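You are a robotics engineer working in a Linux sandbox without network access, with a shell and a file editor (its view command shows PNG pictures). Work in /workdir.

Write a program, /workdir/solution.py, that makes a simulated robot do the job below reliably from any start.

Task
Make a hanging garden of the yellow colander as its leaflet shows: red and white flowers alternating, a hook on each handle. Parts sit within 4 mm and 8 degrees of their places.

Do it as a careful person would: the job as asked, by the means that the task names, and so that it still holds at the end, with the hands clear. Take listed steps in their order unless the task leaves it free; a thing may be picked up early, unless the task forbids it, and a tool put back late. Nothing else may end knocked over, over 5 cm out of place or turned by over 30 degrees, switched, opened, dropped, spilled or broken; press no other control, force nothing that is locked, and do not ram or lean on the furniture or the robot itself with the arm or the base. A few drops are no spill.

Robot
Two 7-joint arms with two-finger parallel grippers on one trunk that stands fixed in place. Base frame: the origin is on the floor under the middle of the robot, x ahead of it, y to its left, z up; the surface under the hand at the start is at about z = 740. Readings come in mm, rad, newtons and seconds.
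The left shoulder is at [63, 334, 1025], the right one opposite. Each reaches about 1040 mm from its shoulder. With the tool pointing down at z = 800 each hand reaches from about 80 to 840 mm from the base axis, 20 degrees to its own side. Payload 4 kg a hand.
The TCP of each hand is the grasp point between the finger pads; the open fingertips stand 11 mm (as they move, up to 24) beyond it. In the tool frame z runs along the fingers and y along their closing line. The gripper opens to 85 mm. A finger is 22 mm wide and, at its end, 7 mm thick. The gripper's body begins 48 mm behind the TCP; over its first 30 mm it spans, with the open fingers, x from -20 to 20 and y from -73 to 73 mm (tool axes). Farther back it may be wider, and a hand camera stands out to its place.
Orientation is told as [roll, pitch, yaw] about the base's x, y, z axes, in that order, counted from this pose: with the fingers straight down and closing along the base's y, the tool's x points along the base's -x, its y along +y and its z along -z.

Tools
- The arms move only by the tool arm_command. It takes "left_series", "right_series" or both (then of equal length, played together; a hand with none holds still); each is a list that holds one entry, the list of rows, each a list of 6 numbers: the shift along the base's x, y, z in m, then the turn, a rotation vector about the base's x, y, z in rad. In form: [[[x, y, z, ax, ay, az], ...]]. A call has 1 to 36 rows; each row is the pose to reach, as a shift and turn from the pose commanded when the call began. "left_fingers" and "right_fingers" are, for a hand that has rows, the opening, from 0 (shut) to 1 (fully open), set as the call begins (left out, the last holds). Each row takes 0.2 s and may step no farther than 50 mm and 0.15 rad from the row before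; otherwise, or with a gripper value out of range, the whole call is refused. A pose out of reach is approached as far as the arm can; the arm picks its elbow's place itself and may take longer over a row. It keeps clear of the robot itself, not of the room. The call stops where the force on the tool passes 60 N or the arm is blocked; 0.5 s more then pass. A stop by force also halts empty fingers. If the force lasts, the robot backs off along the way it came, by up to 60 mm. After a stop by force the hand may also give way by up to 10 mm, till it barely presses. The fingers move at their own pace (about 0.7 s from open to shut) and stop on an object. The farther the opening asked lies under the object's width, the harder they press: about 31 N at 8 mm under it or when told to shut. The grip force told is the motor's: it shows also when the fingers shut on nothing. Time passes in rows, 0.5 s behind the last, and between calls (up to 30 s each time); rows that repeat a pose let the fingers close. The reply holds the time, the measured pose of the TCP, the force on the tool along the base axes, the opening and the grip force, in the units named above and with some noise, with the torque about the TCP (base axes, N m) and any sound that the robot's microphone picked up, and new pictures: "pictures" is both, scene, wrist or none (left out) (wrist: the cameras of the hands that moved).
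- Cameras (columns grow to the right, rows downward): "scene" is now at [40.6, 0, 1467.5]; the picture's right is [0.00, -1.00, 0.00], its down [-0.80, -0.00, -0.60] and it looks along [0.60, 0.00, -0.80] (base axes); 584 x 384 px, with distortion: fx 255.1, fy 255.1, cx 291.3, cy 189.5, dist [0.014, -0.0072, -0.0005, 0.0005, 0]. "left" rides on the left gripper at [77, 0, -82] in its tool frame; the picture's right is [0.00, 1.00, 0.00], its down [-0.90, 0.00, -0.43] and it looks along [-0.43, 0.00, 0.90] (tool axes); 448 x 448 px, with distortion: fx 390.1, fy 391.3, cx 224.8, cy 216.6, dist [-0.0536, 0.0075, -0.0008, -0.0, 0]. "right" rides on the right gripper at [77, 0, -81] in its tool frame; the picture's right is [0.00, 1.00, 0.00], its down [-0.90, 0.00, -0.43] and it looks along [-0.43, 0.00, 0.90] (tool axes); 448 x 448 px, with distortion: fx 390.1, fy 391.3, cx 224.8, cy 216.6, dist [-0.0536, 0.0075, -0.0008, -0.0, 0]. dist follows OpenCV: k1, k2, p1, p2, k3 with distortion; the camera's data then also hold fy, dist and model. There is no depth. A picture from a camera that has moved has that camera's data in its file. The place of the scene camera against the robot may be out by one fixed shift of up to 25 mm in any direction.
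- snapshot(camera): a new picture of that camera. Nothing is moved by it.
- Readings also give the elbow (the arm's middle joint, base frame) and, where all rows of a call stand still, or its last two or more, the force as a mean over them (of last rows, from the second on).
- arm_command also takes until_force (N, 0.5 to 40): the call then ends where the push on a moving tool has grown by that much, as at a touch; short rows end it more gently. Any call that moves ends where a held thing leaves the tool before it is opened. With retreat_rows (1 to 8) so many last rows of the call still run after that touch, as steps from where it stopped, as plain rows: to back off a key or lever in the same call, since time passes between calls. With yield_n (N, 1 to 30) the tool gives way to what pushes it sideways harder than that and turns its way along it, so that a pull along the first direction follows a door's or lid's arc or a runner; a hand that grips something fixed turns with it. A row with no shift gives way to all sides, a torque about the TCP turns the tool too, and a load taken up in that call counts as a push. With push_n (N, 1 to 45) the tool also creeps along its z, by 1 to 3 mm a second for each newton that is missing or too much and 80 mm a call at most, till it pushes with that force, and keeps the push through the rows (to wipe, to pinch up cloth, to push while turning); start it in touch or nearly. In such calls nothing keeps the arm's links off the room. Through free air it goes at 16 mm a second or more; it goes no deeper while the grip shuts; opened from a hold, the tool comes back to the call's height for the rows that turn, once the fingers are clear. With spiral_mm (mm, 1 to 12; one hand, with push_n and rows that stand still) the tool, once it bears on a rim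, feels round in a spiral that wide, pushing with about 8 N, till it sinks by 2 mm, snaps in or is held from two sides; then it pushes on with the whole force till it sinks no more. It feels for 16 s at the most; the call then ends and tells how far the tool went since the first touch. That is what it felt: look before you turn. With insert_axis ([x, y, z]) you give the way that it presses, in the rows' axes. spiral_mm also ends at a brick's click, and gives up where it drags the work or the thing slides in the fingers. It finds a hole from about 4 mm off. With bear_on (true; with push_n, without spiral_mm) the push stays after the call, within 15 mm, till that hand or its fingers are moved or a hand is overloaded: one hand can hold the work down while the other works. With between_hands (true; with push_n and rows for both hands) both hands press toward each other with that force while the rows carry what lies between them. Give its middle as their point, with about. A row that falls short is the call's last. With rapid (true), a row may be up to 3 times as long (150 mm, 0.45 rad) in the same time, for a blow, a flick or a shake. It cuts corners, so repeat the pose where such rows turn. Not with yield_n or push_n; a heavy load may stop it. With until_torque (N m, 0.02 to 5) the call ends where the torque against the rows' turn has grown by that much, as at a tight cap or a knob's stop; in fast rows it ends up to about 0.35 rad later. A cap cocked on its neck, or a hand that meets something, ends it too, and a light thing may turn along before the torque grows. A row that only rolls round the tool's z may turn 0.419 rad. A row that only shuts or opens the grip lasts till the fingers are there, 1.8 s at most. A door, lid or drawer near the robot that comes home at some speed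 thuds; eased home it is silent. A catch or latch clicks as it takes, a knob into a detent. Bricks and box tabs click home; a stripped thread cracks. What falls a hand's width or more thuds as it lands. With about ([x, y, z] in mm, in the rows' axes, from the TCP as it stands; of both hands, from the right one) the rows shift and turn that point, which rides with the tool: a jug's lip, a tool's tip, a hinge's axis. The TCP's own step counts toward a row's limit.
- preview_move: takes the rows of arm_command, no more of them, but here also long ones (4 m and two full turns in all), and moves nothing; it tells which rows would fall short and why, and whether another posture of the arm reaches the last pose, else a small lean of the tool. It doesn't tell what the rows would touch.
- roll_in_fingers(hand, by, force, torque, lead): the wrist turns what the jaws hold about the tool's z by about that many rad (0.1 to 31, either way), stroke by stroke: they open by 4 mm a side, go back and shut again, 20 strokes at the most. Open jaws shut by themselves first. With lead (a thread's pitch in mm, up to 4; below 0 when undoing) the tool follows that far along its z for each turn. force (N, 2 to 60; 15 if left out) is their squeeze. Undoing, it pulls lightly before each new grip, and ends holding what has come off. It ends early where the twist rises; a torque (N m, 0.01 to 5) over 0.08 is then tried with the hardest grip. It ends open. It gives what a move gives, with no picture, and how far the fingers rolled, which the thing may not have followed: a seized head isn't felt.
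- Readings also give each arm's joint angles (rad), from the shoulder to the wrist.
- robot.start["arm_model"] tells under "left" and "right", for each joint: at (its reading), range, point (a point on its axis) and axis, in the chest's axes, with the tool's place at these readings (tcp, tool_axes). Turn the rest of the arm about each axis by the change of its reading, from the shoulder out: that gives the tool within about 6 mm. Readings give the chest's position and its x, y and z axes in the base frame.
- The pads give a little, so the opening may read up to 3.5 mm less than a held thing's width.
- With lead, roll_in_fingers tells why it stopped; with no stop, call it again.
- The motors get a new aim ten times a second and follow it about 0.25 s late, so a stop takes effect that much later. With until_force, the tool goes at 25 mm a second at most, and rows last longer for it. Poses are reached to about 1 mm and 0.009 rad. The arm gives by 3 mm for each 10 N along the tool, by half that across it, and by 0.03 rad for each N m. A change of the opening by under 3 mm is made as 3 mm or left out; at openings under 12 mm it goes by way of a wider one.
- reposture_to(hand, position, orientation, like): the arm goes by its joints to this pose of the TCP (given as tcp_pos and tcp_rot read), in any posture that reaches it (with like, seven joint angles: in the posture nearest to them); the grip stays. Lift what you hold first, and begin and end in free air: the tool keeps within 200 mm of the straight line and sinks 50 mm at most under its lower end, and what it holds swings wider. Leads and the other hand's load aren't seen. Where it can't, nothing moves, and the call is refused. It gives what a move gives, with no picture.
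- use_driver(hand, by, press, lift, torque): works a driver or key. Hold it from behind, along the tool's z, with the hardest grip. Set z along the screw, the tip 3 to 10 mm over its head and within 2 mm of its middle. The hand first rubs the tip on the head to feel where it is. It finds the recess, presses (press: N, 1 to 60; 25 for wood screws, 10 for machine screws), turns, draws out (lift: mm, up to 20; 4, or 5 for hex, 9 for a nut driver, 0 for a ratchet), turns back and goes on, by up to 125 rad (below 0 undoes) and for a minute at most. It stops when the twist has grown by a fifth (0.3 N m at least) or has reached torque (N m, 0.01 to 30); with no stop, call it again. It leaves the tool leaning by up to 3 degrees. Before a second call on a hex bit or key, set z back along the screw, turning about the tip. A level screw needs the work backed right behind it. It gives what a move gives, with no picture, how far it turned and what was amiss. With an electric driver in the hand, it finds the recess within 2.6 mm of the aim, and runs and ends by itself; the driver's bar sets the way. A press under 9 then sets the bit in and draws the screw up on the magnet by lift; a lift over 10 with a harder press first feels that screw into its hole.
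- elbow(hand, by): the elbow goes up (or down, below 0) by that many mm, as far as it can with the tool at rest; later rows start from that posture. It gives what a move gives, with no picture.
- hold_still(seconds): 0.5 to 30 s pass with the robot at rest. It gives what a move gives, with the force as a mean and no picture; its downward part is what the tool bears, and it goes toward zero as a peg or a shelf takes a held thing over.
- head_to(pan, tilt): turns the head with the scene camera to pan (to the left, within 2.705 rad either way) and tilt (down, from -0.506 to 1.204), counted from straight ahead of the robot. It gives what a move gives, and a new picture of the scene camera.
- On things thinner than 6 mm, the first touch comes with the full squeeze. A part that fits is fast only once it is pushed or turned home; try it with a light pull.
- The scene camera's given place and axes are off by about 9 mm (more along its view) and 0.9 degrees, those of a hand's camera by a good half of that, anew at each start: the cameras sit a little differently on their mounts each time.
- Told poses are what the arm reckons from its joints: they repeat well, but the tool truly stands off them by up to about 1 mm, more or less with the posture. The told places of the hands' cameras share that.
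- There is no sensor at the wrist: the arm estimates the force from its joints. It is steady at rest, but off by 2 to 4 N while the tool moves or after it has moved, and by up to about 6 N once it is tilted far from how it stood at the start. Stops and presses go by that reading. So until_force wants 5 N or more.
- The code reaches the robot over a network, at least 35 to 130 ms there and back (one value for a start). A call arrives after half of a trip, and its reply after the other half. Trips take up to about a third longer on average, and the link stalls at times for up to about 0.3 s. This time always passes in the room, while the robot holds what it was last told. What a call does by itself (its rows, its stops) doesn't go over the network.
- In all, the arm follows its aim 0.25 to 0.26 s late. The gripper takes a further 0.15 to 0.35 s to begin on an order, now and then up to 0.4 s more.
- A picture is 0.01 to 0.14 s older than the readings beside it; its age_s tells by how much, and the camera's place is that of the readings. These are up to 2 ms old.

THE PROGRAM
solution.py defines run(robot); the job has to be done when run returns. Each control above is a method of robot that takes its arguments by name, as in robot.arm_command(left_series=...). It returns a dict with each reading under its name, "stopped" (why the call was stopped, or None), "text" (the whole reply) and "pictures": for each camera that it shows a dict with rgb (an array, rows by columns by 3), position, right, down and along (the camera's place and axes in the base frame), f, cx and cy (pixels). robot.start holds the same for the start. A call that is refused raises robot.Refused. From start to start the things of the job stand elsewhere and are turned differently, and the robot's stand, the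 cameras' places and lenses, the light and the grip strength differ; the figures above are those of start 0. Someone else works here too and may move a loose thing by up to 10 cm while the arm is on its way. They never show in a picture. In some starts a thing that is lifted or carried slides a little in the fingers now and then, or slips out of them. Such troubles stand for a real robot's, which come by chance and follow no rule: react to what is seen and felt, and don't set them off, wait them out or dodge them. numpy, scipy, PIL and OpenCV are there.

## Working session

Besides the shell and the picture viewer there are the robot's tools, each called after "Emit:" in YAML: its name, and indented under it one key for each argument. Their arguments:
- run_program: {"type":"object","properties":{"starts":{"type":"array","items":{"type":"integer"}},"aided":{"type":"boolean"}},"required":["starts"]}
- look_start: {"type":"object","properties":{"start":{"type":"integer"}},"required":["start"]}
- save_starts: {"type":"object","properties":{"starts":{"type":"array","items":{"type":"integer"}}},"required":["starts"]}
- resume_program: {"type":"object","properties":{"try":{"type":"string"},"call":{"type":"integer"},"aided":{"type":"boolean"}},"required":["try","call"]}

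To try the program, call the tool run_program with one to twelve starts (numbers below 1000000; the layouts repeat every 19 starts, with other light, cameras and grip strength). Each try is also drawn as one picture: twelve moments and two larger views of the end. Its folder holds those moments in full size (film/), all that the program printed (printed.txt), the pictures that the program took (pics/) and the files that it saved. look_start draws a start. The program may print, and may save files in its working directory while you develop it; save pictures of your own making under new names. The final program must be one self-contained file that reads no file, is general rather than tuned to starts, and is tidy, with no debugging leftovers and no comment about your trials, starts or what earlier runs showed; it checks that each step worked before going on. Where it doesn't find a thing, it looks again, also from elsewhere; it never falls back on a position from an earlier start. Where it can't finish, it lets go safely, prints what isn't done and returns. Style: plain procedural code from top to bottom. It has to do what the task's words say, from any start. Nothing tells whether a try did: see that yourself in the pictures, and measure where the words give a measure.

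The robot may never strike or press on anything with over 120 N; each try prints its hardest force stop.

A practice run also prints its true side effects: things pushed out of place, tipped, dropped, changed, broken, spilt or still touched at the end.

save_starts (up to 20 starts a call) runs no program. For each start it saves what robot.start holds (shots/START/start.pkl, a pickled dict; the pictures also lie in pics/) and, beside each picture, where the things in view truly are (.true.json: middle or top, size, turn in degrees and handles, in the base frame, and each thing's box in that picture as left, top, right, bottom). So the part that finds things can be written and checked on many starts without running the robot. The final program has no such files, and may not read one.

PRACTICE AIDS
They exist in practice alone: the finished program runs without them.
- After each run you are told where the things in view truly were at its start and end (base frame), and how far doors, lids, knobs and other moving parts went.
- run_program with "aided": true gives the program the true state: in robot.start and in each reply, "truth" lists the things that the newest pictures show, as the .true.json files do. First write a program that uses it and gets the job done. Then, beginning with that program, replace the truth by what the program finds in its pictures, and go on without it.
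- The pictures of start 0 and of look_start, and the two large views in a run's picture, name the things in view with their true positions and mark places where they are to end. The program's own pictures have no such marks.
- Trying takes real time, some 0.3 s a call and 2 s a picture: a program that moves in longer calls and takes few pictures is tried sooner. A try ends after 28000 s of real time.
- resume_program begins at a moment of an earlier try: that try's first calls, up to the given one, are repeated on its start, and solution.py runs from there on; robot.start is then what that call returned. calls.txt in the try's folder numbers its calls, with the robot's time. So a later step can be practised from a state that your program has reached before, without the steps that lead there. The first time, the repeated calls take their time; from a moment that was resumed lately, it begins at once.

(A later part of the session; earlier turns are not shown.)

```bash
cd /workdir; cat dev/c_colander.py dev/d_parts.py
```

```text
# ---------------------------------------------------------------- the colander, and the hand cameras' mounts

RIM = np.vstack([ring(121.2, 130.8, count=96), ring(118.1, 129.3, count=96)]).reshape(8, 24, 3)


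def drain_holes():
    """The holes of the colander, with x along its handles and z from the table."""
    half = [(72.2, 6.5, 51.4), (75.3, 17.6, 55.7), (81.8, 6.4, 60.5), (81.7, 23.9, 63.8), (88.3, 12.7, 68.8),
            (89.9, 23.9, 74.0), (95.3, 6.4, 77.8), (97.3, 17.6, 83.5), (101.6, 6.5, 89.3)]
    cluster = np.array([(89.2, 0.0, 68.8)] + [(x, side * y, z) for x, y, z in half for side in (1, -1)])
    bottom = ([np.zeros(3)] + [12.8 * level(k * np.pi / 3) for k in range(6)]
              + [25.3 * level(0.254 + k * np.pi / 6) for k in range(12)])
    return np.vstack([np.array(bottom) + 29.6 * UP] + [cluster @ turn(0.147 + k * np.pi / 3).T for k in range(6)])


def dark_dots(cam):
    bright = cv2.GaussianBlur(cam.rgb[..., :2].astype(np.float32).mean(2), (0, 0), 0.8)
    around = cv2.morphologyEx(bright, cv2.MORPH_CLOSE, cv2.getStructuringElement(cv2.MORPH_ELLIPSE, (19, 19)))
    depth = (around - bright) / np.maximum(around, 50)
    count, labels, stats, _ = cv2.connectedComponentsWithStats(((depth > 0.18) & (around > 70)).astype(np.uint8))
    dots = [i for i in range(1, count) if 4 <= stats[i, 4] <= 220 and max(stats[i, 2:4]) <= 18
            and stats[i, 4] > 0.45 * stats[i, 2] * stats[i, 3]]
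    return np.array(ndimage.center_of_mass(np.clip(depth - 0.12, 0, 0.25), labels, dots)).reshape(-1, 2)[:, ::-1]


def vote_for_colander(cam, dots, holes, heights):
    """The place and yaw at which most drain holes fall on dark dots."""
    best, cell = (0, None), 2.5
    for foot in rig.table + np.array(heights):
        seen = np.array([unproject(cam, dots, foot + z)[:, :2] for z in holes[:, 2]])
        for yaw in np.arange(0, np.pi / 3, 0.03):
            origins = (seen - (holes @ turn(yaw).T)[:, None, :2]).reshape(-1, 2)
            corner = np.median(seen[0], axis=0) - 40 * cell
            cells = np.clip((origins - corner) // cell, -4, 83).astype(int) + 4
            votes = np.bincount(cells @ [88, 1], minlength=88 * 88).reshape(88, 88)[1:-1, 1:-1]
            votes = cv2.GaussianBlur(votes.astype(np.float32), (0, 0), 0.8)
            if votes.max() > best[0]:
                peak = corner + (np.array(np.unravel_index(votes.argmax(), votes.shape)) - 2.5) * cell
                best = (votes.max(), np.array([*peak, foot, 0.0, 0.0, yaw]))
    return best[1]


def spot_colander():
    """Rough place of the largest yellow thing in the head camera."""
    for pan, tilt in ((0.0, 0.95), (0.4, 0.85), (-0.4, 0.85)):
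        cam = camera_of(rig.robot.head_to(pan=pan, tilt=tilt)["pictures"]["scene"], np.zeros(6))
        red, green, blue = np.moveaxis(cam.rgb.astype(float), -1, 0)
        yellow = (green > 1.35 * blue + 12) & (green > 0.78 * red) & (red > 0.85 * green)
        for blob in blobs(yellow, least=800)[:1]:
            return unproject(cam, [middle_of(blob)], rig.table + 105)[0] - 105 * UP
    raise RuntimeError("the colander was not found")


def match_holes(cam, dots, pose):
    """Pair drain holes with dark dots, from a rough pose of the colander on."""
    def pixels_at(p):
        return project(cam, drain_holes() @ Rotation.from_euler("xyz", p[3:]).as_matrix().T + p[:3])

    for limit in (7.0, 4.0, 2.5, 1.5):
        gaps, closest = cKDTree(dots).query(pixels_at(pose))
        good = gaps < limit
        if good.sum() >= 8:
            pose = least_squares(lambda p: (pixels_at(p)[good] - dots[closest[good]]).ravel(), pose,
                                 loss="soft_l1", x_scale="jac").x
    return drain_holes()[good], dots[closest[good]], pose


def fit_drain_holes(cams, mount, known=None):
    """The colander's place and yaw from its holes, or None. With no pose known, the camera's mount is fitted too."""
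    free, pairs, start = known is None, [], None
    for cam in cams:
        dots = dark_dots(cam)
        if len(dots) < (50 if free else 10):
            continue
        pose = vote_for_colander(cam, dots, drain_holes(), np.arange(-24, 25, 8) if free else [0])
        pose[5] = pose[5] if start is None else start[3] + wrap(pose[5] - start[3], np.pi / 3)
        holes, seen, fitted = max((match_holes(cam, dots, rough) for rough in ([pose] if free else [known, pose])),
                                  key=lambda match: len(match[0]))
        if len(holes) >= max(50 if free else 10, 0.4 * len(dots)):
            pairs.append((cam.picture, holes, seen))
            start = (pose if free else fitted)[[0, 1, 2, 5]] if start is None else start
    if len(pairs) < (4 if free else 1):
        return None

    def misses(p):
        return np.concatenate([(project(camera_of(picture, p[4:] if free else mount), points @ turn(p[3]).T + p[:3]) - dots).ravel()
                               for picture, points, dots in pairs] + [[0 if free else 2 * (p[2] - rig.table)]])

    fit = least_squares(misses, np.append(start, mount) if free else start, x_scale="jac")
    return (fit.x[:3], fit.x[3], fit.x[4:]) if fit.fun.std() < 1.5 else None


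def calibrate(hand):
    """Measure a hand camera's mount and grey on the colander. Returns the colander's place, yaw and pictures."""
    for _ in range(4):
        park("left")
        park("right")
        middle = spot_colander() + 30 * UP
        side = np.sign(SHOULDER[hand][1])
        cams = [view(hand, middle, distance, side * spin, lean) for distance, spin, lean in
                ((400, 0, 0.44), (290, -1.4, 0.44), (270, -0.5, 0.05), (290, 0, 0.8), (270, 0.6, 0.1), (290, 1.5, 0.44))]
        fit = fit_drain_holes(cams, np.zeros(6))
        if fit:
            colours = np.vstack([cam.rgb[:290:4, ::4].reshape(-1, 3) for cam in cams]) + 8.0
            tints = np.log(colours[:, [0, 2]] / colours[:, [1]])
            rig.grey[hand] = np.median(tints[(np.abs(tints).max(1) < 0.35) & (colours.max(1) < 230)], 0)
            rig.mount[hand] = fit[2]
            return fit[0], fit[1], [develop(cam.picture, hand) for cam in cams]
    raise RuntimeError("the colander could not be measured")


def handle_edges():
    """Both edges of the bar and the legs of each handle, as seen from above."""
    curves = []
    for leg in ([(140.4, 24), (139, 29.5), (135.5, 34), (130, 38), (124, 40.3), (119, 41.7)],
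                [(132.8, 23), (132, 25.5), (130.2, 28), (126.5, 31.3), (123, 33.3), (120, 34.7)]):
        bend = np.c_[lines(np.array(leg), 5).reshape(-1, 2)[:24], np.full(24, 126.0)]
        curves += [bend, bend * (1, -1, 1), lines(bend[:1] * [(1, 1, 1), (1, -1, 1)], 24)[0]]
    return np.vstack([curves, curves @ turn(np.pi).T])


def measure_colander():
    """Calibrate both hands, and find the table's height and the colander with its handles."""
    first = calibrate("right")[0]
    place, yaw, cams = calibrate("left")
    rig.table = (first[2] + place[2]) / 2
    poses = np.array([(*place[:2], yaw + k * np.pi / 3) for k in range(3)])
    scores = sum(agreement(cam, standing(handle_edges(), poses, rig.table), 1.5) for cam in cams)
    job.at, job.yaw = np.array([*place[:2], rig.table]), poses[scores.argmax(), 2]
    log('colander', job.at, np.degrees(job.yaw), scores)  #DEV

# ---------------------------------------------------------------- the parts, and finding them

def rectangle(half_length, half_width, height, middle=0.0):
    return lines(np.array([(middle + x * half_length, y * half_width, height)
                           for x, y in ((1, 1), (-1, 1), (-1, -1), (1, -1), (1, 1))]), 24)


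def thrice(points):
    return np.array([points @ turn(k * 2 * np.pi / 3).T for k in range(3)])


# Seen from above, a part has an outline of edges and a face of its tint, maybe beside darker spots.
# It is gripped at the height "grip" with the fingertips no lower than "low"; "jaws" are its width,
# the opening to come with and the opening to ask for. Its foot ends "seat" over the table.
HOLES = np.array([77.5 * level(np.pi / 6 + k * np.pi / 3) for k in range(6)])
FLOWER = dict(radius=25, height=96, period=2 * np.pi / 3, least=0.4, outline=thrice(ring(12.1, 87, (11.7, 0), 42)[np.r_[-12:12]]),
              face=thrice(ring(6, 90, (12, 0), 8)).reshape(-1, 3), grip=70, low=55, jaws=(46, 64, 44), seat=94)
NEEDED = {"pad": 1, "disc": 1, "cup": 1, "pot": 6, "red": 3, "white": 3, "stopper": 1, "block": 1}
PARTS = {kind: SimpleNamespace(**{"period": 0.0, "dark": None, "fallen": None, "part": kind, **fields}) for kind, fields in {
    "pad": dict(radius=27, height=20, outline=np.array([ring(27, 20)]), least=0.45, face=ring(17, 20),
                tint=(-0.61, -0.10), spread=(0.3, 0.22), grip=13, low=5, jaws=(54, 72, 41), seat=32),
    "disc": dict(radius=115, height=22, period=np.pi / 3, least=0.4,
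                 outline=np.array([ring(114.7, 6.5), ring(26, 22), ring(20.7, 22)] + [ring(24.5, 6.5, hole) for hole in HOLES]),
                 face=np.vstack([ring(42, 6.5, count=12), ring(108, 6.5, count=12)]), tint=(0.25, -0.24),
                 spread=(0.13, 0.13), grip=18, low=9, jaws=(52, 72, 44), seat=124),
    "cup": dict(radius=25, height=80, outline=np.array([ring(25, 80), ring(15.8, 80)]), least=0.52, face=ring(20.3, 80),
                dark=ring(9, 80, count=8), tint=(0.03, -0.08), spread=(0.1, 0.14), grip=73, low=63, jaws=(50, 68, 41), seat=84),
    "pot": dict(radius=28, height=54, outline=np.array([ring(28.2, 54), ring(23.7, 54)]), least=0.45, face=ring(25, 54),
                tint=(0.5, -0.18), spread=(0.17, 0.14), grip=51, low=41, jaws=(55, 72, 46), seat=90),
    "red": dict(FLOWER, tint=(1.15, 0.26), spread=(0.45, 0.3)),
    "white": dict(FLOWER, tint=(-0.03, 0.04), spread=(0.14, 0.16), dark=thrice(ring(2, 74, (-20, 0), 3)).reshape(-1, 3)),
    "stopper": dict(radius=24, height=33, outline=np.array([ring(23.3, 11), ring(7.8, 33)]), least=0.38, face=ring(15, 11),
                    tint=(-0.47, 0.42), spread=(0.3, 0.22), grip=25, low=14, jaws=(16, 40, 8), seat=155),
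    "block": dict(radius=67, height=57, period=np.pi, least=0.38, face=lattice(np.linspace(-55, 55, 8), [-11, 11], [24]),
                  outline=np.vstack([rectangle(65, 18, 24), rectangle(13, 2.7, 24, 32.5)[::2], rectangle(13, 2.7, 24, -32.5)[::2]]),
                  tint=(0.3, -0.3), spread=(0.19, 0.25)),
}.items()}


def flanks(*corners):
    """Both flanks of a round part between pairs of (radius, height) corners."""
    return np.array([lines(np.array([(0, side * r, z) for r, z in pair]), 24)[0] for pair in corners for side in (1, -1)])


def arch(radius, height):
    return ring(radius, height, count=48)[None, 12:36]


def add_fallen(name, kind, tilt, held, profile, outline, face, dark=None, least=0.45):
    """Enter a way in which a part comes to rest after a fall: tilted toward x, with its height "held" over the origin."""
    axes = Rotation.from_rotvec([0, tilt, 0]).as_matrix()
    body = np.vstack([ring(r, z, count=16) for r, z in np.vstack(lines(np.array(profile, float), 3).tolist() + [profile])])
    foot = -np.array([held * np.sin(tilt), 0, (body @ axes.T)[:, 2].min()])
    body, outline, face, dark = (None if points is None else points @ axes.T + foot for points in (body, outline, face, dark))
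    grip = foot[2] + held * np.cos(tilt)
    PARTS[name] = SimpleNamespace(**dict(
        vars(PARTS[kind]), fallen=SimpleNamespace(tilt=tilt, foot=foot, axes=axes, body=body), period=2 * np.pi,
        height=body[:, 2].max(), outline=outline, face=face, dark=dark, least=least, grip=grip, low=max(grip - 13, 3)))


add_fallen("lying cup", "cup", 1.48, 70, [(19.5, 0), (19.5, 62), (25, 63), (25, 80)],
           np.vstack([flanks([(19.5, 2), (19.5, 60)], [(25, 63), (25, 80)]), arch(19, 0), arch(25, 80)]),
           lattice([-12], [-9, 0, 9], np.linspace(8, 72, 6)), lattice([0], [-30, 30], [10, 30, 50]), 0.47)
add_fallen("lying pot", "pot", 1.32, 44, [(17, 0), (23.5, 40), (28, 40), (28, 54)],
           np.vstack([flanks([(17, 0), (23.5, 38)], [(28, 41), (28, 54)]), arch(17, 0), arch(28, 54)]),
           lattice([-10], [-10, 0, 10], np.linspace(8, 48, 6)), None, 0.42)
add_fallen("upturned pot", "pot", np.pi, 47, [(17, 0), (23.5, 40), (28, 40), (28, 54)],
           np.array([ring(17, 0), ring(28, 40)]), np.vstack([ring(11, 0, count=12), ring(23, 40, count=12)]), None, 0.5)
add_fallen("lying stopper", "stopper", 2.27, 10, [(15, 0), (23.3, 9), (23.3, 11), (8, 12), (8, 33)],
           np.array([ring(23.3, 9), ring(15, 0)]), ring(10, 0), None, 0.38)
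PARTS["lying stopper"].jaws = (47, 64, 38)
BLOOMS = [ring(9.5, 0, (87, side * 11), 36)[:, [2, 1, 0]] - (7, 0, 0) for side in (1, -1)]
for colour in ("red", "white"):
    add_fallen("lying " + colour, colour, 1.38, 62, [(13, 0), (19.5, 46), (23.5, 52), (23.5, 70), (20, 96)],
               np.vstack([flanks([(13, 2), (19.5, 44)]), arch(13, 0), [BLOOMS[0][np.r_[-5:19]], BLOOMS[1][np.r_[-18:6]]]]),
               lattice([-8], [-14, -11, -8, 8, 11, 14], [84, 87, 90]), lattice([-12], [-9, 0, 9], [55, 65]), 0.3)


def coloured(cam, kind):
    return (np.abs(cam.tint - PARTS[kind].tint) < PARTS[kind].spread).all(2)


def leafy(cam):
    return (cam.tint[..., 0] < -0.2) & (cam.tint[..., 1] < -0.3)


def standing(curves, poses, foot):
    """Curves at poses given as x, y and, where it matters, yaw."""
    return posed(curves, np.c_[poses[:, :2], np.full(len(poses), foot)], poses[:, 2:].sum(1)[:, None] * UP)


def find_things(kind, cam, foot):
    """Things of a kind that rest at a height, picked by the tint of their face and fitted by their edges."""
    shape, mask = PARTS[kind], coloured(cam, kind)
    if kind.endswith("white"):
        reach = np.ones((int(26000 / (cam.at[2] - foot - 60)) | 1, 1))
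        mask &= cv2.dilate(cv2.dilate(cv2.erode(leafy(cam).astype(np.uint8), None), reach), reach.T) > 0
    cell = 6.0 if shape.radius > 50 else 3.0
    spots = unproject(cam, np.vstack([np.argwhere(mask)[::5, ::-1], [[224, 224]]]), foot + shape.face[0, 2])[:, :2]
    spots = np.unique(np.round(spots[np.linalg.norm(spots - cam.at[:2], axis=1) < 900] / cell), axis=0) * cell
    poses = np.vstack([np.c_[spots - (turn(yaw) @ shape.face[0])[:2], np.full(len(spots), yaw)]
                       for yaw in np.arange(0, shape.period + 0.01, 0.8 / cell)])[:, :3 if shape.period else 2]

    def mean_at(image, points):
        return sample(image, project(cam, standing(points, poses, foot))).mean(1) if len(poses) else np.zeros(0)

    poses = poses[mean_at(mask, shape.face[1::5]) > 0.5]
    poses = poses[mean_at(mask, shape.face) > 0.7]
    if shape.dark is not None:
        poses = poses[mean_at(cam.bright, shape.face) > 1.3 * mean_at(cam.bright, shape.dark)]
    if kind in ("lying red", "lying white"):
        poses = poses[mean_at(leafy(cam), shape.dark) > 0.3]
    found = []
    scores = agreement(cam, standing(shape.outline, poses, foot), cell / 2) if len(poses) else []
    while len(poses) and scores.max() > 0.45 * shape.least:
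        near = np.linalg.norm(poses[:, :2] - poses[scores.argmax(), :2], axis=1) < 1.5 * shape.radius
        starts = poses[near][np.argsort(-scores[near])[:12 if shape.fallen else 1:2]]
        pose, score = max((fit_edges([cam], lambda p: standing(shape.outline, p, foot), start,
                                     [cell / 2, cell / 2, 0.3 / cell][:len(start)], cell / 3) for start in starts),
                          key=lambda fit: fit[1])
        if score > shape.least:
            found.append(SimpleNamespace(kind=kind, at=np.array([*pose[:2], foot]), yaw=pose[2:].sum(), score=score))
        poses, scores = poses[~near], scores[~near]
    return found


def leaflet_points(across, heights):
    """Points on the leaflet's sloping board, from the middle of its foot."""
    return np.stack(np.broadcast_arrays(0.56 * np.asarray(heights), across, heights), -1)


def find_leaflet(cam):
    """Points all over the leaflet's stand, or None if it is not in the picture."""
    corners = leaflet_points([-211, -211, 0, 211, 211, 0, -211], [0, 266, 266, 266, 0, 0, 0])
    curves = np.vstack([lines(corners), lines(leaflet_points(0, [10, 240]))]
                       + [lines(leaflet_points([-202, 0, 202], height)) for height in (85, 163, 240)])
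    poses = lattice(np.arange(640, 900, 8), np.arange(-400, 500, 12), np.arange(-0.3, 0.31, 0.05))
    scores = agreement(cam, standing(curves[:, ::2], poses, rig.table), 4)
    pose, score = max((fit_edges([cam], lambda p: standing(curves, p, rig.table), start, [3, 5, 0.02], 2.5)
                       for start in poses[np.argsort(-scores)[:60:4]]), key=lambda fit: fit[1])
    if score < 0.3:
        return None
    board = leaflet_points(*lattice(np.linspace(-212, 212, 31), np.linspace(0, 266, 23)).T)
    sides = lattice(np.linspace(0, 196, 15), [-212, 212], np.linspace(0, 266, 20))
    return standing(np.vstack([board, sides[sides[:, 0] >= 0.56 * sides[:, 2]]]), pose[None], rig.table)[0]
```

```bash
cd /workdir; cat dev/e_plan.py dev/f_job.py
```

```text
# ---------------------------------------------------------------- what stands where

# Views that cover the table, each as hand, x, y, heading and lean.
SURVEY = [("right", 430, -70, 0, 0.44), ("right", 760, -70, 0, 0.5), ("right", 780, -340, 0, 0.55),
          ("right", 780, -560, -0.9, 0.85), ("right", 440, -580, -1.5, 0.85), ("right", 430, -330, 0, 0.44),
          ("left", 470, 150, 0, 0.44), ("left", 780, 170, 0, 0.5), ("left", 780, 470, 0, 0.55), ("left", 470, 480, 0, 0.44)]
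CORNERS = [("right", 640, -250, 0.7, 0.44), ("right", 300, -200, 1.2, 0.3), ("left", 640, 300, -0.7, 0.44),
           ("left", 300, 200, -1.2, 0.3)]


def column(at, radius, height, lid=True):
    count = max(8, int(radius * 0.8))
    return at + np.vstack([ring(radius, z, count=count) for z in np.linspace(0, height, int(height / 13) + 2)]
                          + [ring(min(radius / 2, 26), height, count=12)] * lid)


def surface(thing):
    if PARTS[thing.kind].fallen:
        return thing.at + PARTS[thing.kind].fallen.body @ turn(thing.yaw).T
    if thing.kind == "block":
        return standing(np.vstack([rectangle(65, 18, 24)[:, ::2], rectangle(45, 3, 57)[:, ::2]]).reshape(-1, 3),
                        np.array([(*thing.at[:2], thing.yaw)]), thing.at[2])[0]
    if thing.kind in ("disc", "stopper"):
        return np.vstack([column(thing.at, PARTS[thing.kind].radius, 10),
                          column(thing.at, PARTS[thing.kind].jaws[0] / 2, PARTS[thing.kind].height)])
    return column(thing.at, PARTS[thing.kind].radius, PARTS[thing.kind].height)


def seat_of(kind, hole=None):
    return job.at + (0 if hole is None else turn(job.yaw + job.skew) @ HOLES[hole]) + PARTS[kind].seat * UP


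def colander_surface():
    wall = [ring(radius, z, count=70) for radius, z in ((72, 51), (89, 69), (102, 89), (111, 108), (117, 130))]
    handles = np.vstack([handle_edges()[:, ::5].reshape(-1, 3) * (1, 1, share) for share in (0.3, 0.55, 0.8, 1.03)])
    return job.at + np.vstack(wall + [column(0, 121, 131, False), handles @ turn(job.yaw).T])


def obstacles(without=None, hole=-1):
    """Points on all that is known to stand about, but for one loose thing or what is planted in one hole."""
    planted = [column(seat_of(kind, k), PARTS[kind].radius, PARTS[kind].height)
               for kind, k in job.done if k != hole and kind not in ("pad", "disc")]
    return np.vstack([job.leaflet, colander_surface()] + planted
                     + [surface(thing) for thing in job.loose if thing is not without])


def note_things(cam, missing=None):
    """Enter the upright things of a picture, and fallen ones of a missing part, as loose things. Returns them."""
    found = [thing for kind in NEEDED for thing in find_things(kind, cam, rig.table) if apart(thing.at, job.at) > 95]
    found += [thing for kind, shape in PARTS.items() if shape.fallen and shape.part == missing
              for thing in find_things(kind, cam, rig.table)
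              if apart(thing.at, job.at) > 95 and all(apart(thing.at, other.at) > 36 for other in found)]
    for thing in sorted(found, key=lambda thing: thing.score - PARTS[thing.kind].least):
        job.loose = [old for old in job.loose if apart(old.at, thing.at) > 36 + 40 * (old.kind == thing.kind in ("disc", "block"))]
        job.loose.append(thing)
    return [thing for thing in found if any(thing is other for other in job.loose)]


def loose(part):
    return [thing for thing in job.loose if PARTS[thing.kind].part == part]


def forget(thing):
    job.loose = [other for other in job.loose if other is not thing]


def find_clutter(cams):
    """Points that some picture shows as coloured but unknown, and that none shows as bare table."""
    cells = lattice(np.arange(250, 1000, 14), np.arange(-800, 800, 14), rig.table + np.array([30, 60, 90, 120]))
    coloured_in, bare_in = np.zeros((2, len(cells)))
    for cam in cams:
        tinted = np.abs(cam.tint).max(2) > 0.2
        known = np.zeros(tinted.shape, np.uint8)
        known[260:, :95] = known[260:, 353:] = 1
        for points in [job.leaflet, colander_surface()] + [surface(thing) for thing in job.loose]:
            cv2.fillConvexPoly(known, cv2.convexHull(project(cam, points).astype(np.int32)), 1)
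        unknown = cv2.dilate(known, np.ones((17, 17))) == 0
        pixels = project(cam, cells)
        coloured_in += sample(unknown & ndimage.binary_opening(tinted, iterations=2), pixels)
        bare_in += sample(unknown & ~ndimage.binary_dilation(tinted, iterations=3), pixels)
    return cells[(coloured_in > 0.5) & (bare_in < 0.5)]


def survey(hand, x, y, heading, lean, missing=None):
    take_turn(hand)
    if rig.reading[hand + "_opening"] < 60:
        set_fingers(hand, 85)
    cam = view(hand, np.array([x, y, rig.table]), 520, heading - outward(hand, (x, y)), lean)
    note_things(cam, missing)
    return cam


def look_for(part, near):
    """Look round a point and then over the table, till as many of a part are known as are still needed."""
    hand = min(SHOULDER, key=lambda hand: apart(SHOULDER[hand], near) - 150 * (hand in rig.out))
    x, y = np.clip(near[:2], (380, job.wall + 150), (780, 500))
    for stop in [(hand, x, y, outward(hand, (x, y)), LOOK_DOWN)] + sorted(SURVEY + CORNERS, key=lambda stop: apart(stop[1:], near)):
        if len(loose(part)) + sum(kind == part for kind, _ in job.done) < NEEDED[part]:
            survey(*stop, missing=part)
            log('  looked', stop, [(t.kind, t.at[:2], t.score) for t in loose(part)])  #DEV


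def take_stock():
    for across in (0.7 * job.at[1], 200.0, -100.0):
        target = np.array([880.0, across, rig.table + 110])
        job.leaflet = find_leaflet(view("left", target, 560, -outward("left", target), 0.9))
        if job.leaflet is not None:
            break
    else:
        raise RuntimeError("the leaflet was not found")
    job.clutter = find_clutter([survey(*stop) for stop in SURVEY])
    job.wall = min([-400.0] + [thing.at[1] for thing in job.loose]) - 115
    log('stock', [(t.kind, t.at[:2].round()) for t in job.loose], len(job.clutter))  #DEV


# ---------------------------------------------------------------- choosing how to hold the hand

AROUND = np.arange(0, 2 * np.pi, np.pi / 18)


def fingertip(opening):
    """How far the fingertips stand beyond the TCP."""
    return np.sqrt(57 ** 2 - (opening / 2 - 5) ** 2) - 31.9


def clearance(points, hand, pos, heading, lean, opening):
    """The least room between the hand and some points, at a pose and on the way up from it."""
    tip, half = fingertip(opening), opening / 2
    boxes = np.array([(-11, 11, half + 7, tip - 6, tip), (-11, 11, half + 13, tip - 42, tip - 6),
                      (-16, 16, half + 32, tip - 75, tip - 42), (-20, 20, 73, -100, -48), (-54, 66, 38, -160, -82),
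                      (66, 100, 20, -120, -83), (40, 80, 50, -162, -128), (-50, 50, 50, -370, -160)], np.float32).T[..., None]
    axes = tool_axes(heading, lean)
    room = 6 + pos[2] - rig.table + ((boxes[:2, 2:] * axes[2, 0]).min(0) + (boxes[3:, 2:] * axes[2, 2]).min(0)).min()
    for lift in (0, 60, 120, 180):
        place = within_reach(hand, pos + lift * UP, heading, lean)
        if len(points) and (lift == 0 or apart(place, pos) > 1):
            x, y, z = ((points - place) @ axes).astype(np.float32).T
            gaps = (np.maximum(np.maximum(boxes[0] - x, x - boxes[1]), 0) ** 2 + np.maximum(abs(y) - boxes[2], 0) ** 2
                    + np.maximum(np.maximum(boxes[3] - z, z - boxes[4]), 0) ** 2)
            room = min(room, np.sqrt(gaps.min()))
    return room


def best_attitude(hand, pose_at, attitudes, points, opening, lift):
    """Of some (heading, lean) pairs, the one with most room and least twist: (merit, position, heading, lean)."""
    best = (-np.inf, None, None, None)
    middle = pose_at(*attitudes[0])
    points, clutter = (cloud[np.linalg.norm((cloud - middle)[:, :2], axis=1) < 260] for cloud in (points, job.clutter))
    for heading, lean in sorted(attitudes, key=lambda pair: abs(wrap(pair[0] - outward(hand, middle)))):
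        pos, spin = pose_at(heading, lean), abs(wrap(heading - outward(hand, middle)))
        wrist, camera = pos - WRIST_BACK * tool_axes(heading, lean)[:, 2], pos + tool_axes(heading, lean) @ CAMERA_AT
        if (26 - 2 * spin > best[0] and spin < 2.7 and min(wrist[1] - 60, camera[1] - 30) > job.wall
                and all(reaches(hand, pos + up * UP, heading, lean) for up in (0, lift))):
            room = clearance(points, hand, pos, heading, lean, opening)
            merit = (min(room, 18) + min(room, 6) * 4 - 24 - 2 * spin
                     + min(clearance(clutter, hand, pos, heading, lean, opening), 20) * 0.4)
            best = max(best, (merit, pos, heading, lean), key=lambda choice: choice[0])
    return best


def grip_point(shape, foot, heading, lean):
    """Where the TCP goes to hold an upright thing whose foot is at a point."""
    beyond = (shape.grip - shape.low - 11 * np.sin(lean)) / np.cos(lean)
    return foot + shape.grip * UP + tool_axes(heading, lean)[:, 2] * (beyond - fingertip(shape.jaws[0]))


def plan_transfer(thing, seat=None, hole=-1):
    """The hand and attitude to take an upright thing with, and the heading to bring it to its seat with."""
    shape, plans = PARTS[thing.kind], []
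    here, there = obstacles(thing), obstacles(thing, hole)
    for hand in sorted(SHOULDER, key=lambda hand: apart(SHOULDER[hand], thing.at) - 150 * (hand in rig.out)):
        for lean in (0.3, 0.15, 0.45, 0.0, 0.6, 0.72, 0.85):
            take = put = best_attitude(hand, lambda h, t: grip_point(shape, thing.at, h, t), [(h, lean) for h in AROUND],
                                       there if thing.at[2] > rig.table + 20 else here, shape.jaws[1], 90)
            if take[1] is not None and seat is not None:
                headings = take[2] - thing.yaw + job.yaw + AROUND[::6] if thing.kind == "disc" else AROUND
                put = best_attitude(hand, lambda h, t: grip_point(shape, seat, h, t), [(h, lean) for h in headings],
                                    there, shape.jaws[0] + 12, 90)
            if put[1] is not None:
                plans.append(SimpleNamespace(merit=take[0] + put[0] - 8 * abs(lean - 0.25), take_merit=take[0], hand=hand,
                                             heading=take[2], lean=lean, put_heading=put[2], put_lean=lean))
                if plans[-1].merit > 47:
                    break
        if plans and max(plan.merit for plan in plans) > 35:
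            break
    return max(plans, key=lambda plan: plan.merit, default=None)


def plan_righting(thing):
    """The hand and attitude to take a fallen thing with, and the lean that rights it, or only keeps it as it lies."""
    shape, points, plans = PARTS[thing.kind], obstacles(thing), []
    for hand, side, lean in [(hand, side, lean) for hand in SHOULDER for side in (1, -1) for lean in np.arange(-0.45, 1.16, 0.1)]:
        headings = AROUND[::3] if shape.fallen.tilt > 3 else [thing.yaw + np.pi * (side < 0)]
        take = best_attitude(hand, lambda h, t: grip_point(shape, thing.at, h, t), [(h, lean) for h in headings],
                             points, shape.jaws[1], 90)
        righted = lean + side * (1.45 if shape.fallen.tilt > 3 else min(shape.fallen.tilt, 1.7))
        if take[1] is not None:
            fits = -0.5 < righted < 1.5
            plans.append(SimpleNamespace(merit=take[0] - 6 * abs(lean - 0.1) - (6 * abs(righted - 0.5) if fits else 20),
                                         take_merit=take[0], hand=hand, heading=take[2], lean=lean,
                                         put_lean=righted if fits else lean))
    return max(plans, key=lambda plan: plan.merit, default=None)


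def plan_take(thing, seat=None, hole=-1):
    return plan_righting(thing) if PARTS[thing.kind].fallen else plan_transfer(thing, seat, hole)


def free_spot(hand, radius, height, lean):
    """A bare place for a load, and how to hold the hand there with the TCP at a height: (position, heading)."""
    spots, points = lattice(np.arange(360, 700, 30), np.arange(max(job.wall + 130, -500), 480, 30), [rig.table]), obstacles()
    room = cKDTree(np.vstack([points, job.clutter])[:, :2]).query(spots[:, :2])[0] - radius
    room[np.linalg.norm(spots - job.at, axis=1) < 130] = -200
    merits = (np.minimum(room, 80) - 0.04 * np.linalg.norm((spots - tool_frame(hand)[0])[:, :2], axis=1)
              - 0.3 * np.maximum(np.linalg.norm((spots - SHOULDER[hand])[:, :2], axis=1) - 620, 0))
    best = (-np.inf, None, None)
    for k in np.argsort(-merits)[:40:2]:
        if best[0] < merits[k] + 40 and room[k] > 8:
            merit, pos, heading, _ = best_attitude(hand, lambda h, t: spots[k] + height * UP, [(h, lean) for h in AROUND], points, 75, 90)
            best = max(best, (merits[k] + 2 * merit, pos, heading), key=lambda choice: choice[0])
    return best[1:]


def cross(hand, pos, heading, lean, radius=0.0, hang=0.0):
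    """Travel to above a point, just clear of all on the way. A load has a radius and hangs below the TCP."""
    take_turn(hand)
    way = np.linspace(tool_frame(hand)[0][:2], pos[:2], 30)
    points = obstacles()
    near = points[cKDTree(way).query(points[:, :2])[0] < max(95, radius + 50), 2]
    return travel(hand, pos, heading, lean, near.max(initial=rig.table + 130) + 35 + max(hang, 35))

# ---------------------------------------------------------------- following the colander

def garden_edges():
    """What is seen of the garden from above, in the frame of the disc."""
    kinds = [kind for kind, _ in job.done]
    curves = [RIM[:4]]
    for hole in range(6):
        filling = [kind for kind, k in job.done if k == hole]
        rims = PARTS["pot"].outline + PARTS["pot"].seat * UP if filling else ring(24.5, 130.5)[None]
        curves.append(rims[:1 if len(filling) > 1 else 2] + HOLES[hole])
    top = [kind for kind in ("disc", "cup", "stopper") if kind in kinds][-1]
    curves.append(PARTS[top].outline[top == "disc":][:2] + PARTS[top].seat * UP)
    return np.vstack(curves)


def follow_colander(cam, trust=0.5):
    """Update the colander's pose from a picture. Returns how far it was off, or None if it is not seen."""
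    if ("disc", None) in job.done:
        curves, yaw = garden_edges(), job.yaw + job.skew
        shifts = lattice(np.arange(-112, 113, 4), np.arange(-112, 113, 4), [0])
        scores = agreement(cam, standing(curves[:, ::2], shifts + (*job.at[:2], yaw), rig.table), 2.5)
        start = shifts[np.argmax(scores * (1 + 0.3 * (np.abs(shifts).max(1) < 6)))] + (*job.at[:2], yaw)
        place, score = fit_edges([cam], lambda p: standing(curves, p, rig.table), start, [1.5, 1.5, 0.02], 1.5)
        turned, trust = place[2] - yaw, trust * min(1.0, (score / 0.4) ** 2)
        log('  garden', place[:2] - job.at[:2], np.degrees(turned), score)  #DEV
        if score < (0.12 if apart(place, job.at) < 6 else 0.2):
            return None
    else:
        fit = fit_drain_holes([cam], rig.mount[cam.hand], np.array([*job.at, 0, 0, job.yaw]))
        log('  drain', fit and (fit[0] - job.at, np.degrees(wrap(fit[1] - job.yaw, np.pi / 3))))  #DEV
        if fit is None:
            return None
        place, turned, trust = fit[0], wrap(fit[1] - job.yaw, np.pi / 3), 1.6 * trust
    off = apart(place, job.at)
    share = 1.0 if off > 6 else trust
    job.at, job.yaw = job.at + share * np.append(place[:2] - job.at[:2], 0), job.yaw + share * turned
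    return off


def refind_colander(hand):
    """Look for the colander from higher up, with an empty hand. Returns the picture."""
    for spin in (0.0, 0.8, -0.8, 1.6, -1.6):
        cam = view(hand, job.at + 100 * UP, 400, spin)
        off = follow_colander(cam)
        if off is not None and off < 6:
            return cam
    raise RuntimeError("the colander was lost from sight")


# ---------------------------------------------------------------- taking a part and setting it down

SOFT = ("pad", "red", "white")


def nearest(things, point, limit):
    return min((thing for thing in things if apart(thing.at, point) < limit),
               key=lambda thing: apart(thing.at, point), default=None)


def pick(thing, plan):
    """Grip a loose thing and lift it. Returns it as a load, with its pose in the tool's frame, or None."""
    shape, hand, attitude = PARTS[thing.kind], plan.hand, (plan.heading, plan.lean)
    width, opened, shut = shape.jaws
    take_turn(hand)
    set_fingers(hand, opened)
    high = grip_point(shape, thing.at, *attitude) + (190 if thing.kind == "disc" else 135 - shape.low) * UP
    if cross(hand, high, *attitude) or move(hand, within_reach(hand, high, *attitude), *attitude):
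        return None
    if thing.at[2] < rig.table + 5:
        forget(thing)
        found = note_things(snapshot(hand), shape.part if shape.fallen else None)
        seen = nearest([other for other in found if other.kind == thing.kind], thing.at, 10)
        log('  seen', seen and (seen.at - thing.at, seen.score))  #DEV
        if seen is None or (shape.fallen and shape.fallen.tilt < 3 and abs(wrap(seen.yaw - thing.yaw)) > 0.15):
            return None
        thing = seen
        if clearance(obstacles(thing), hand, grip_point(shape, thing.at, *attitude), *attitude, opened) < 4 < plan.take_merit - 8:
            return None
    if move(hand, grip_point(shape, thing.at, *attitude) + (shape.height - shape.low + 14) * UP, *attitude, until_force=10):
        return None
    freedoms = [shift((1.2, 0, 0)), shift((0, 1.2, 0))] + [twist(0.03 * UP)] * (shape.period > 0)
    place, axes, score = fit_pose(snapshot(hand), shape.outline, thing.at, turn(thing.yaw), thing.at, freedoms, 1.0)
    log('  close', place - thing.at, score, true(shape.part, place))  #DEV
    forget(thing)
    if score < 0.6 * shape.least:
        return None
    goal = grip_point(shape, place, *attitude)
    move(hand, goal + (shape.height - shape.low + 6) * UP, *attitude)
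    move(hand, goal, *attitude, step=10, until_force=8)
    if tool_frame(hand)[0][2] > goal[2] + 3:
        log('  STOPPED EARLY', tool_frame(hand)[0] - goal, rig.reading["stopped"])  #DEV
        return None
    held = set_fingers(hand, shut)
    log('  grip', held, rig.reading[hand + "_gripper_force"], tool_frame(hand)[0] - goal)  #DEV
    if not (shut - 3 if shape.part in SOFT else width - 7) < held < width + 6:
        set_fingers(hand, opened)
        return None
    pos, tool = tool_frame(hand)
    job.load = SimpleNamespace(kind=thing.kind, hand=hand, foot=(place - pos) @ tool * (1, 0, 1), axes=tool.T @ axes,
                               width=held, colour=shape.part in SOFT and between_fingers(shape.part, snapshot(hand)))
    move(hand, pos + 50 * UP, step=15, settle=0)
    return job.load


def between_fingers(part, cam):
    """How many pixels between the fingers have the colour of a soft part."""
    return (coloured(cam, "pad") if part == "pad" else leafy(cam))[200:, 160:290].sum()


def still_held(cam):
    """Whether the load is still in the fingers: a hard one keeps them apart, a soft one has to be seen."""
    load, part = job.load, PARTS[job.load.kind].part
    log('  held', between_fingers(part, cam), load.colour, true(part, tool_frame(load.hand)[0] + tool_frame(load.hand)[1] @ load.foot))  #DEV
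    if between_fingers(part, cam) < load.colour / 4 if part in SOFT else rig.reading[load.hand + "_opening"] < load.width - 4:
        log('  LOST', load.kind, rig.reading[load.hand + "_opening"])  #DEV
        job.load = None
    return job.load is not None


def let_go():
    """Open the fingers round the load, and lift the hand clear of it."""
    hand, shape = job.load.hand, PARTS[job.load.kind]
    job.load = None
    set_fingers(hand, shape.jaws[0] + (22 if shape.part in ("red", "white") else 12))
    rise(hand, tool_frame(hand)[0][2] + 80, step=20)


def lay_down(lean):
    """Put the load on a bare place of the table, with the hand at a lean, and look how it came to rest."""
    load = job.load
    shape, hand = PARTS[load.kind], load.hand
    body = shape.fallen.body if shape.fallen else np.zeros((1, 3))
    height = -((load.foot + body @ load.axes.T) @ tool_axes(0, lean).T)[:, 2].min()
    goal, heading = free_spot(hand, shape.radius, height, lean)
    log('  lay down', goal, heading, lean)  #DEV
    if goal is None:
        raise RuntimeError("there is no room to put the %s down" % shape.part)
    cross(hand, goal, heading, lean, shape.radius, 100)
    if not still_held(snapshot(hand)):
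        return
    if not move(hand, goal + 60 * UP, heading, lean, until_force=15):
        move(hand, goal + 15 * UP, heading, lean, step=15)
        move(hand, goal - (1.5 if shape.part in SOFT else 6) * UP, heading, lean, step=6, until_force=7)
    log('  laid', tool_frame(hand)[0] - goal, rig.reading["stopped"])  #DEV
    let_go()
    look_for(shape.part, goal)


def set_in(heading, hole):
    """Carry the load to its seat, lower it till it bears and let go. False if it did not get there."""
    load = job.load
    shape, hand, sure = PARTS[load.kind], load.hand, False
    lean = np.arctan2(load.axes[0, 2], -load.axes[2, 2])
    entry = {"pad": 40, "cup": 72, "pot": 51, "red": 60, "white": 60}.get(load.kind, 20) * UP

    def aim():
        turned = heading + (load.kind == "disc") * wrap(job.yaw - bearing(tool_axes(heading, lean) @ load.axes[:, 0]), np.pi / 3)
        return seat_of(load.kind, hole) - tool_axes(turned, lean) @ load.foot, turned, lean

    for _ in range(6):
        stopped = cross(hand, *aim(), shape.radius, -(tool_axes(0, lean) @ load.foot)[2])
        cam = snapshot(hand)
        if not still_held(cam):
            return False
        off = None if stopped else follow_colander(cam)
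        if off is None and not stopped and not sure:
            refind_colander(OTHER[hand])
            sure = True
        elif not stopped and (off is None or off < 6):
            move_exactly(hand, aim()[0] + entry, *aim()[1:], step=20)
            cam = snapshot(hand)
            if not still_held(cam):
                return False
            if (follow_colander(cam, 0.0) or 0) < 6:
                move_exactly(hand, aim()[0] + entry, *aim()[1:], settle=0)
                move(hand, aim()[0] - 1.5 * UP, *aim()[1:], step=8, until_force=8)
                log('  down', tool_frame(hand)[0] - aim()[0], rig.reading["stopped"], rig.reading[hand + "_contact_force"])  #DEV
                if tool_frame(hand)[0][2] < aim()[0][2] + (4 if load.kind == "stopper" else 11):
                    let_go()
                    return True
                rise(hand, aim()[0][2] + 90, step=12)
                break
    lay_down(lean)
    return False


def at_seat(kind, hole, cam):
    """The thing that a picture shows at a seat, or None, with how many times the allowed error it is off."""
    shape, flower = PARTS[kind], kind in ("red", "white")
    seat = seat_of(kind, hole)
    rough = nearest(find_things(kind, cam, seat[2]), seat, 25)
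    if flower and not rough:
        return None
    freedoms = [shift((1.5, 0, 0)), shift((0, 1.5, 0))] + [shift(2 * UP)] * (shape.seat < 91 or kind == "disc") + [twist(0.03 * UP)] * (shape.period > 0)
    place, axes, score = fit_pose(cam, shape.outline, rough.at if rough else seat, turn(rough.yaw if rough else job.yaw), seat, freedoms, 1.2)
    skew = wrap(bearing(axes[:, 0]) - job.yaw, np.pi / 3) * (kind == "disc")
    error = max(apart(place, seat) / (7 if flower else 4 if kind == "stopper" else 3), abs(place[2] - seat[2]) / 5, abs(skew) / 0.025)
    log('  seated', place - seat, np.degrees(skew), score, error, true(kind, seat))  #DEV
    if score < 0.85 * shape.least:
        return None
    return SimpleNamespace(kind=kind, at=place, yaw=bearing(axes[:, 0]), score=score, error=error, skew=skew)


def check_seat(kind, hole, hand):
    """Look at a seat from where the hand is, and from above if that does not show the part well seated."""
    cam = snapshot(hand)
    if kind != "disc":
        follow_colander(cam)
    thing = at_seat(kind, hole, cam)
    for spin in (0.0, 0.9):
        if thing is None or thing.error > 1:
            cam = view(hand, (seat_of(kind, hole) + job.at) / 2 + 60 * UP, 290, spin)
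            follow_colander(cam)
            thing = at_seat(kind, hole, cam)
    return thing


def clear_the_way(thing, seat, hole):
    """Set aside the loose part that most hinders taking a thing. False if that does not help."""
    def gain(other):
        everything = job.loose
        forget(other)
        plan = plan_take(thing, seat, hole)
        job.loose = everything
        return plan.take_merit if plan else -np.inf

    near = [(gain(other), other) for other in job.loose if 0 < apart(other.at, thing.at) < 190 and PARTS[other.kind].radius < 50]
    merit, blocker = max(near, key=lambda pair: pair[0], default=(0, None))
    plan = merit > 14 and plan_take(blocker)
    log('ASIDE', blocker, merit, plan)  #DEV
    if plan and pick(blocker, plan):
        lay_down(plan.put_lean)
    return bool(plan)


def put_in(part, hole=None):
    """Bring one part to its seat. A fallen one is stood up first, and one that sits badly is taken again."""
    near, corrections = job.at, 0
    for _ in range(12):
        look_for(part, near)
        seat = seat_of(part, hole)
        things = [thing for thing in loose(part) if thing.at[2] > rig.table + 20 or PARTS[thing.kind].fallen] or loose(part)
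        plans = [(plan, thing) for plan, thing in [(plan_take(thing, seat, hole), thing) for thing in things] if plan]
        if not plans:
            raise RuntimeError("no %s was found within reach" % part)
        plan, thing = max(plans, key=lambda pair: pair[0].merit + 10 * (pair[0].hand in rig.out))
        log(thing.kind, hole, thing.at[:2], plan.hand, np.degrees([plan.heading, getattr(plan, 'put_heading', 0)]).round(), plan.lean, plan.put_lean, plan.take_merit, plan.merit, rig.reading["time_s"])  #DEV
        near = thing.at
        if (plan.take_merit < 10 and clear_the_way(thing, seat, hole)) or not pick(thing, plan):
            continue
        if PARTS[thing.kind].fallen:
            lay_down(plan.put_lean)
        elif set_in(plan.put_heading, hole):
            near, thing = seat, check_seat(part, hole, plan.hand)
            if thing and thing.error <= 1 + 0.3 * corrections:
                job.done.append((part, hole))
                job.skew += thing.skew
                return
            corrections += 1
            job.loose += [thing] if thing else []
    raise RuntimeError("the %s could not be put in" % part)
```

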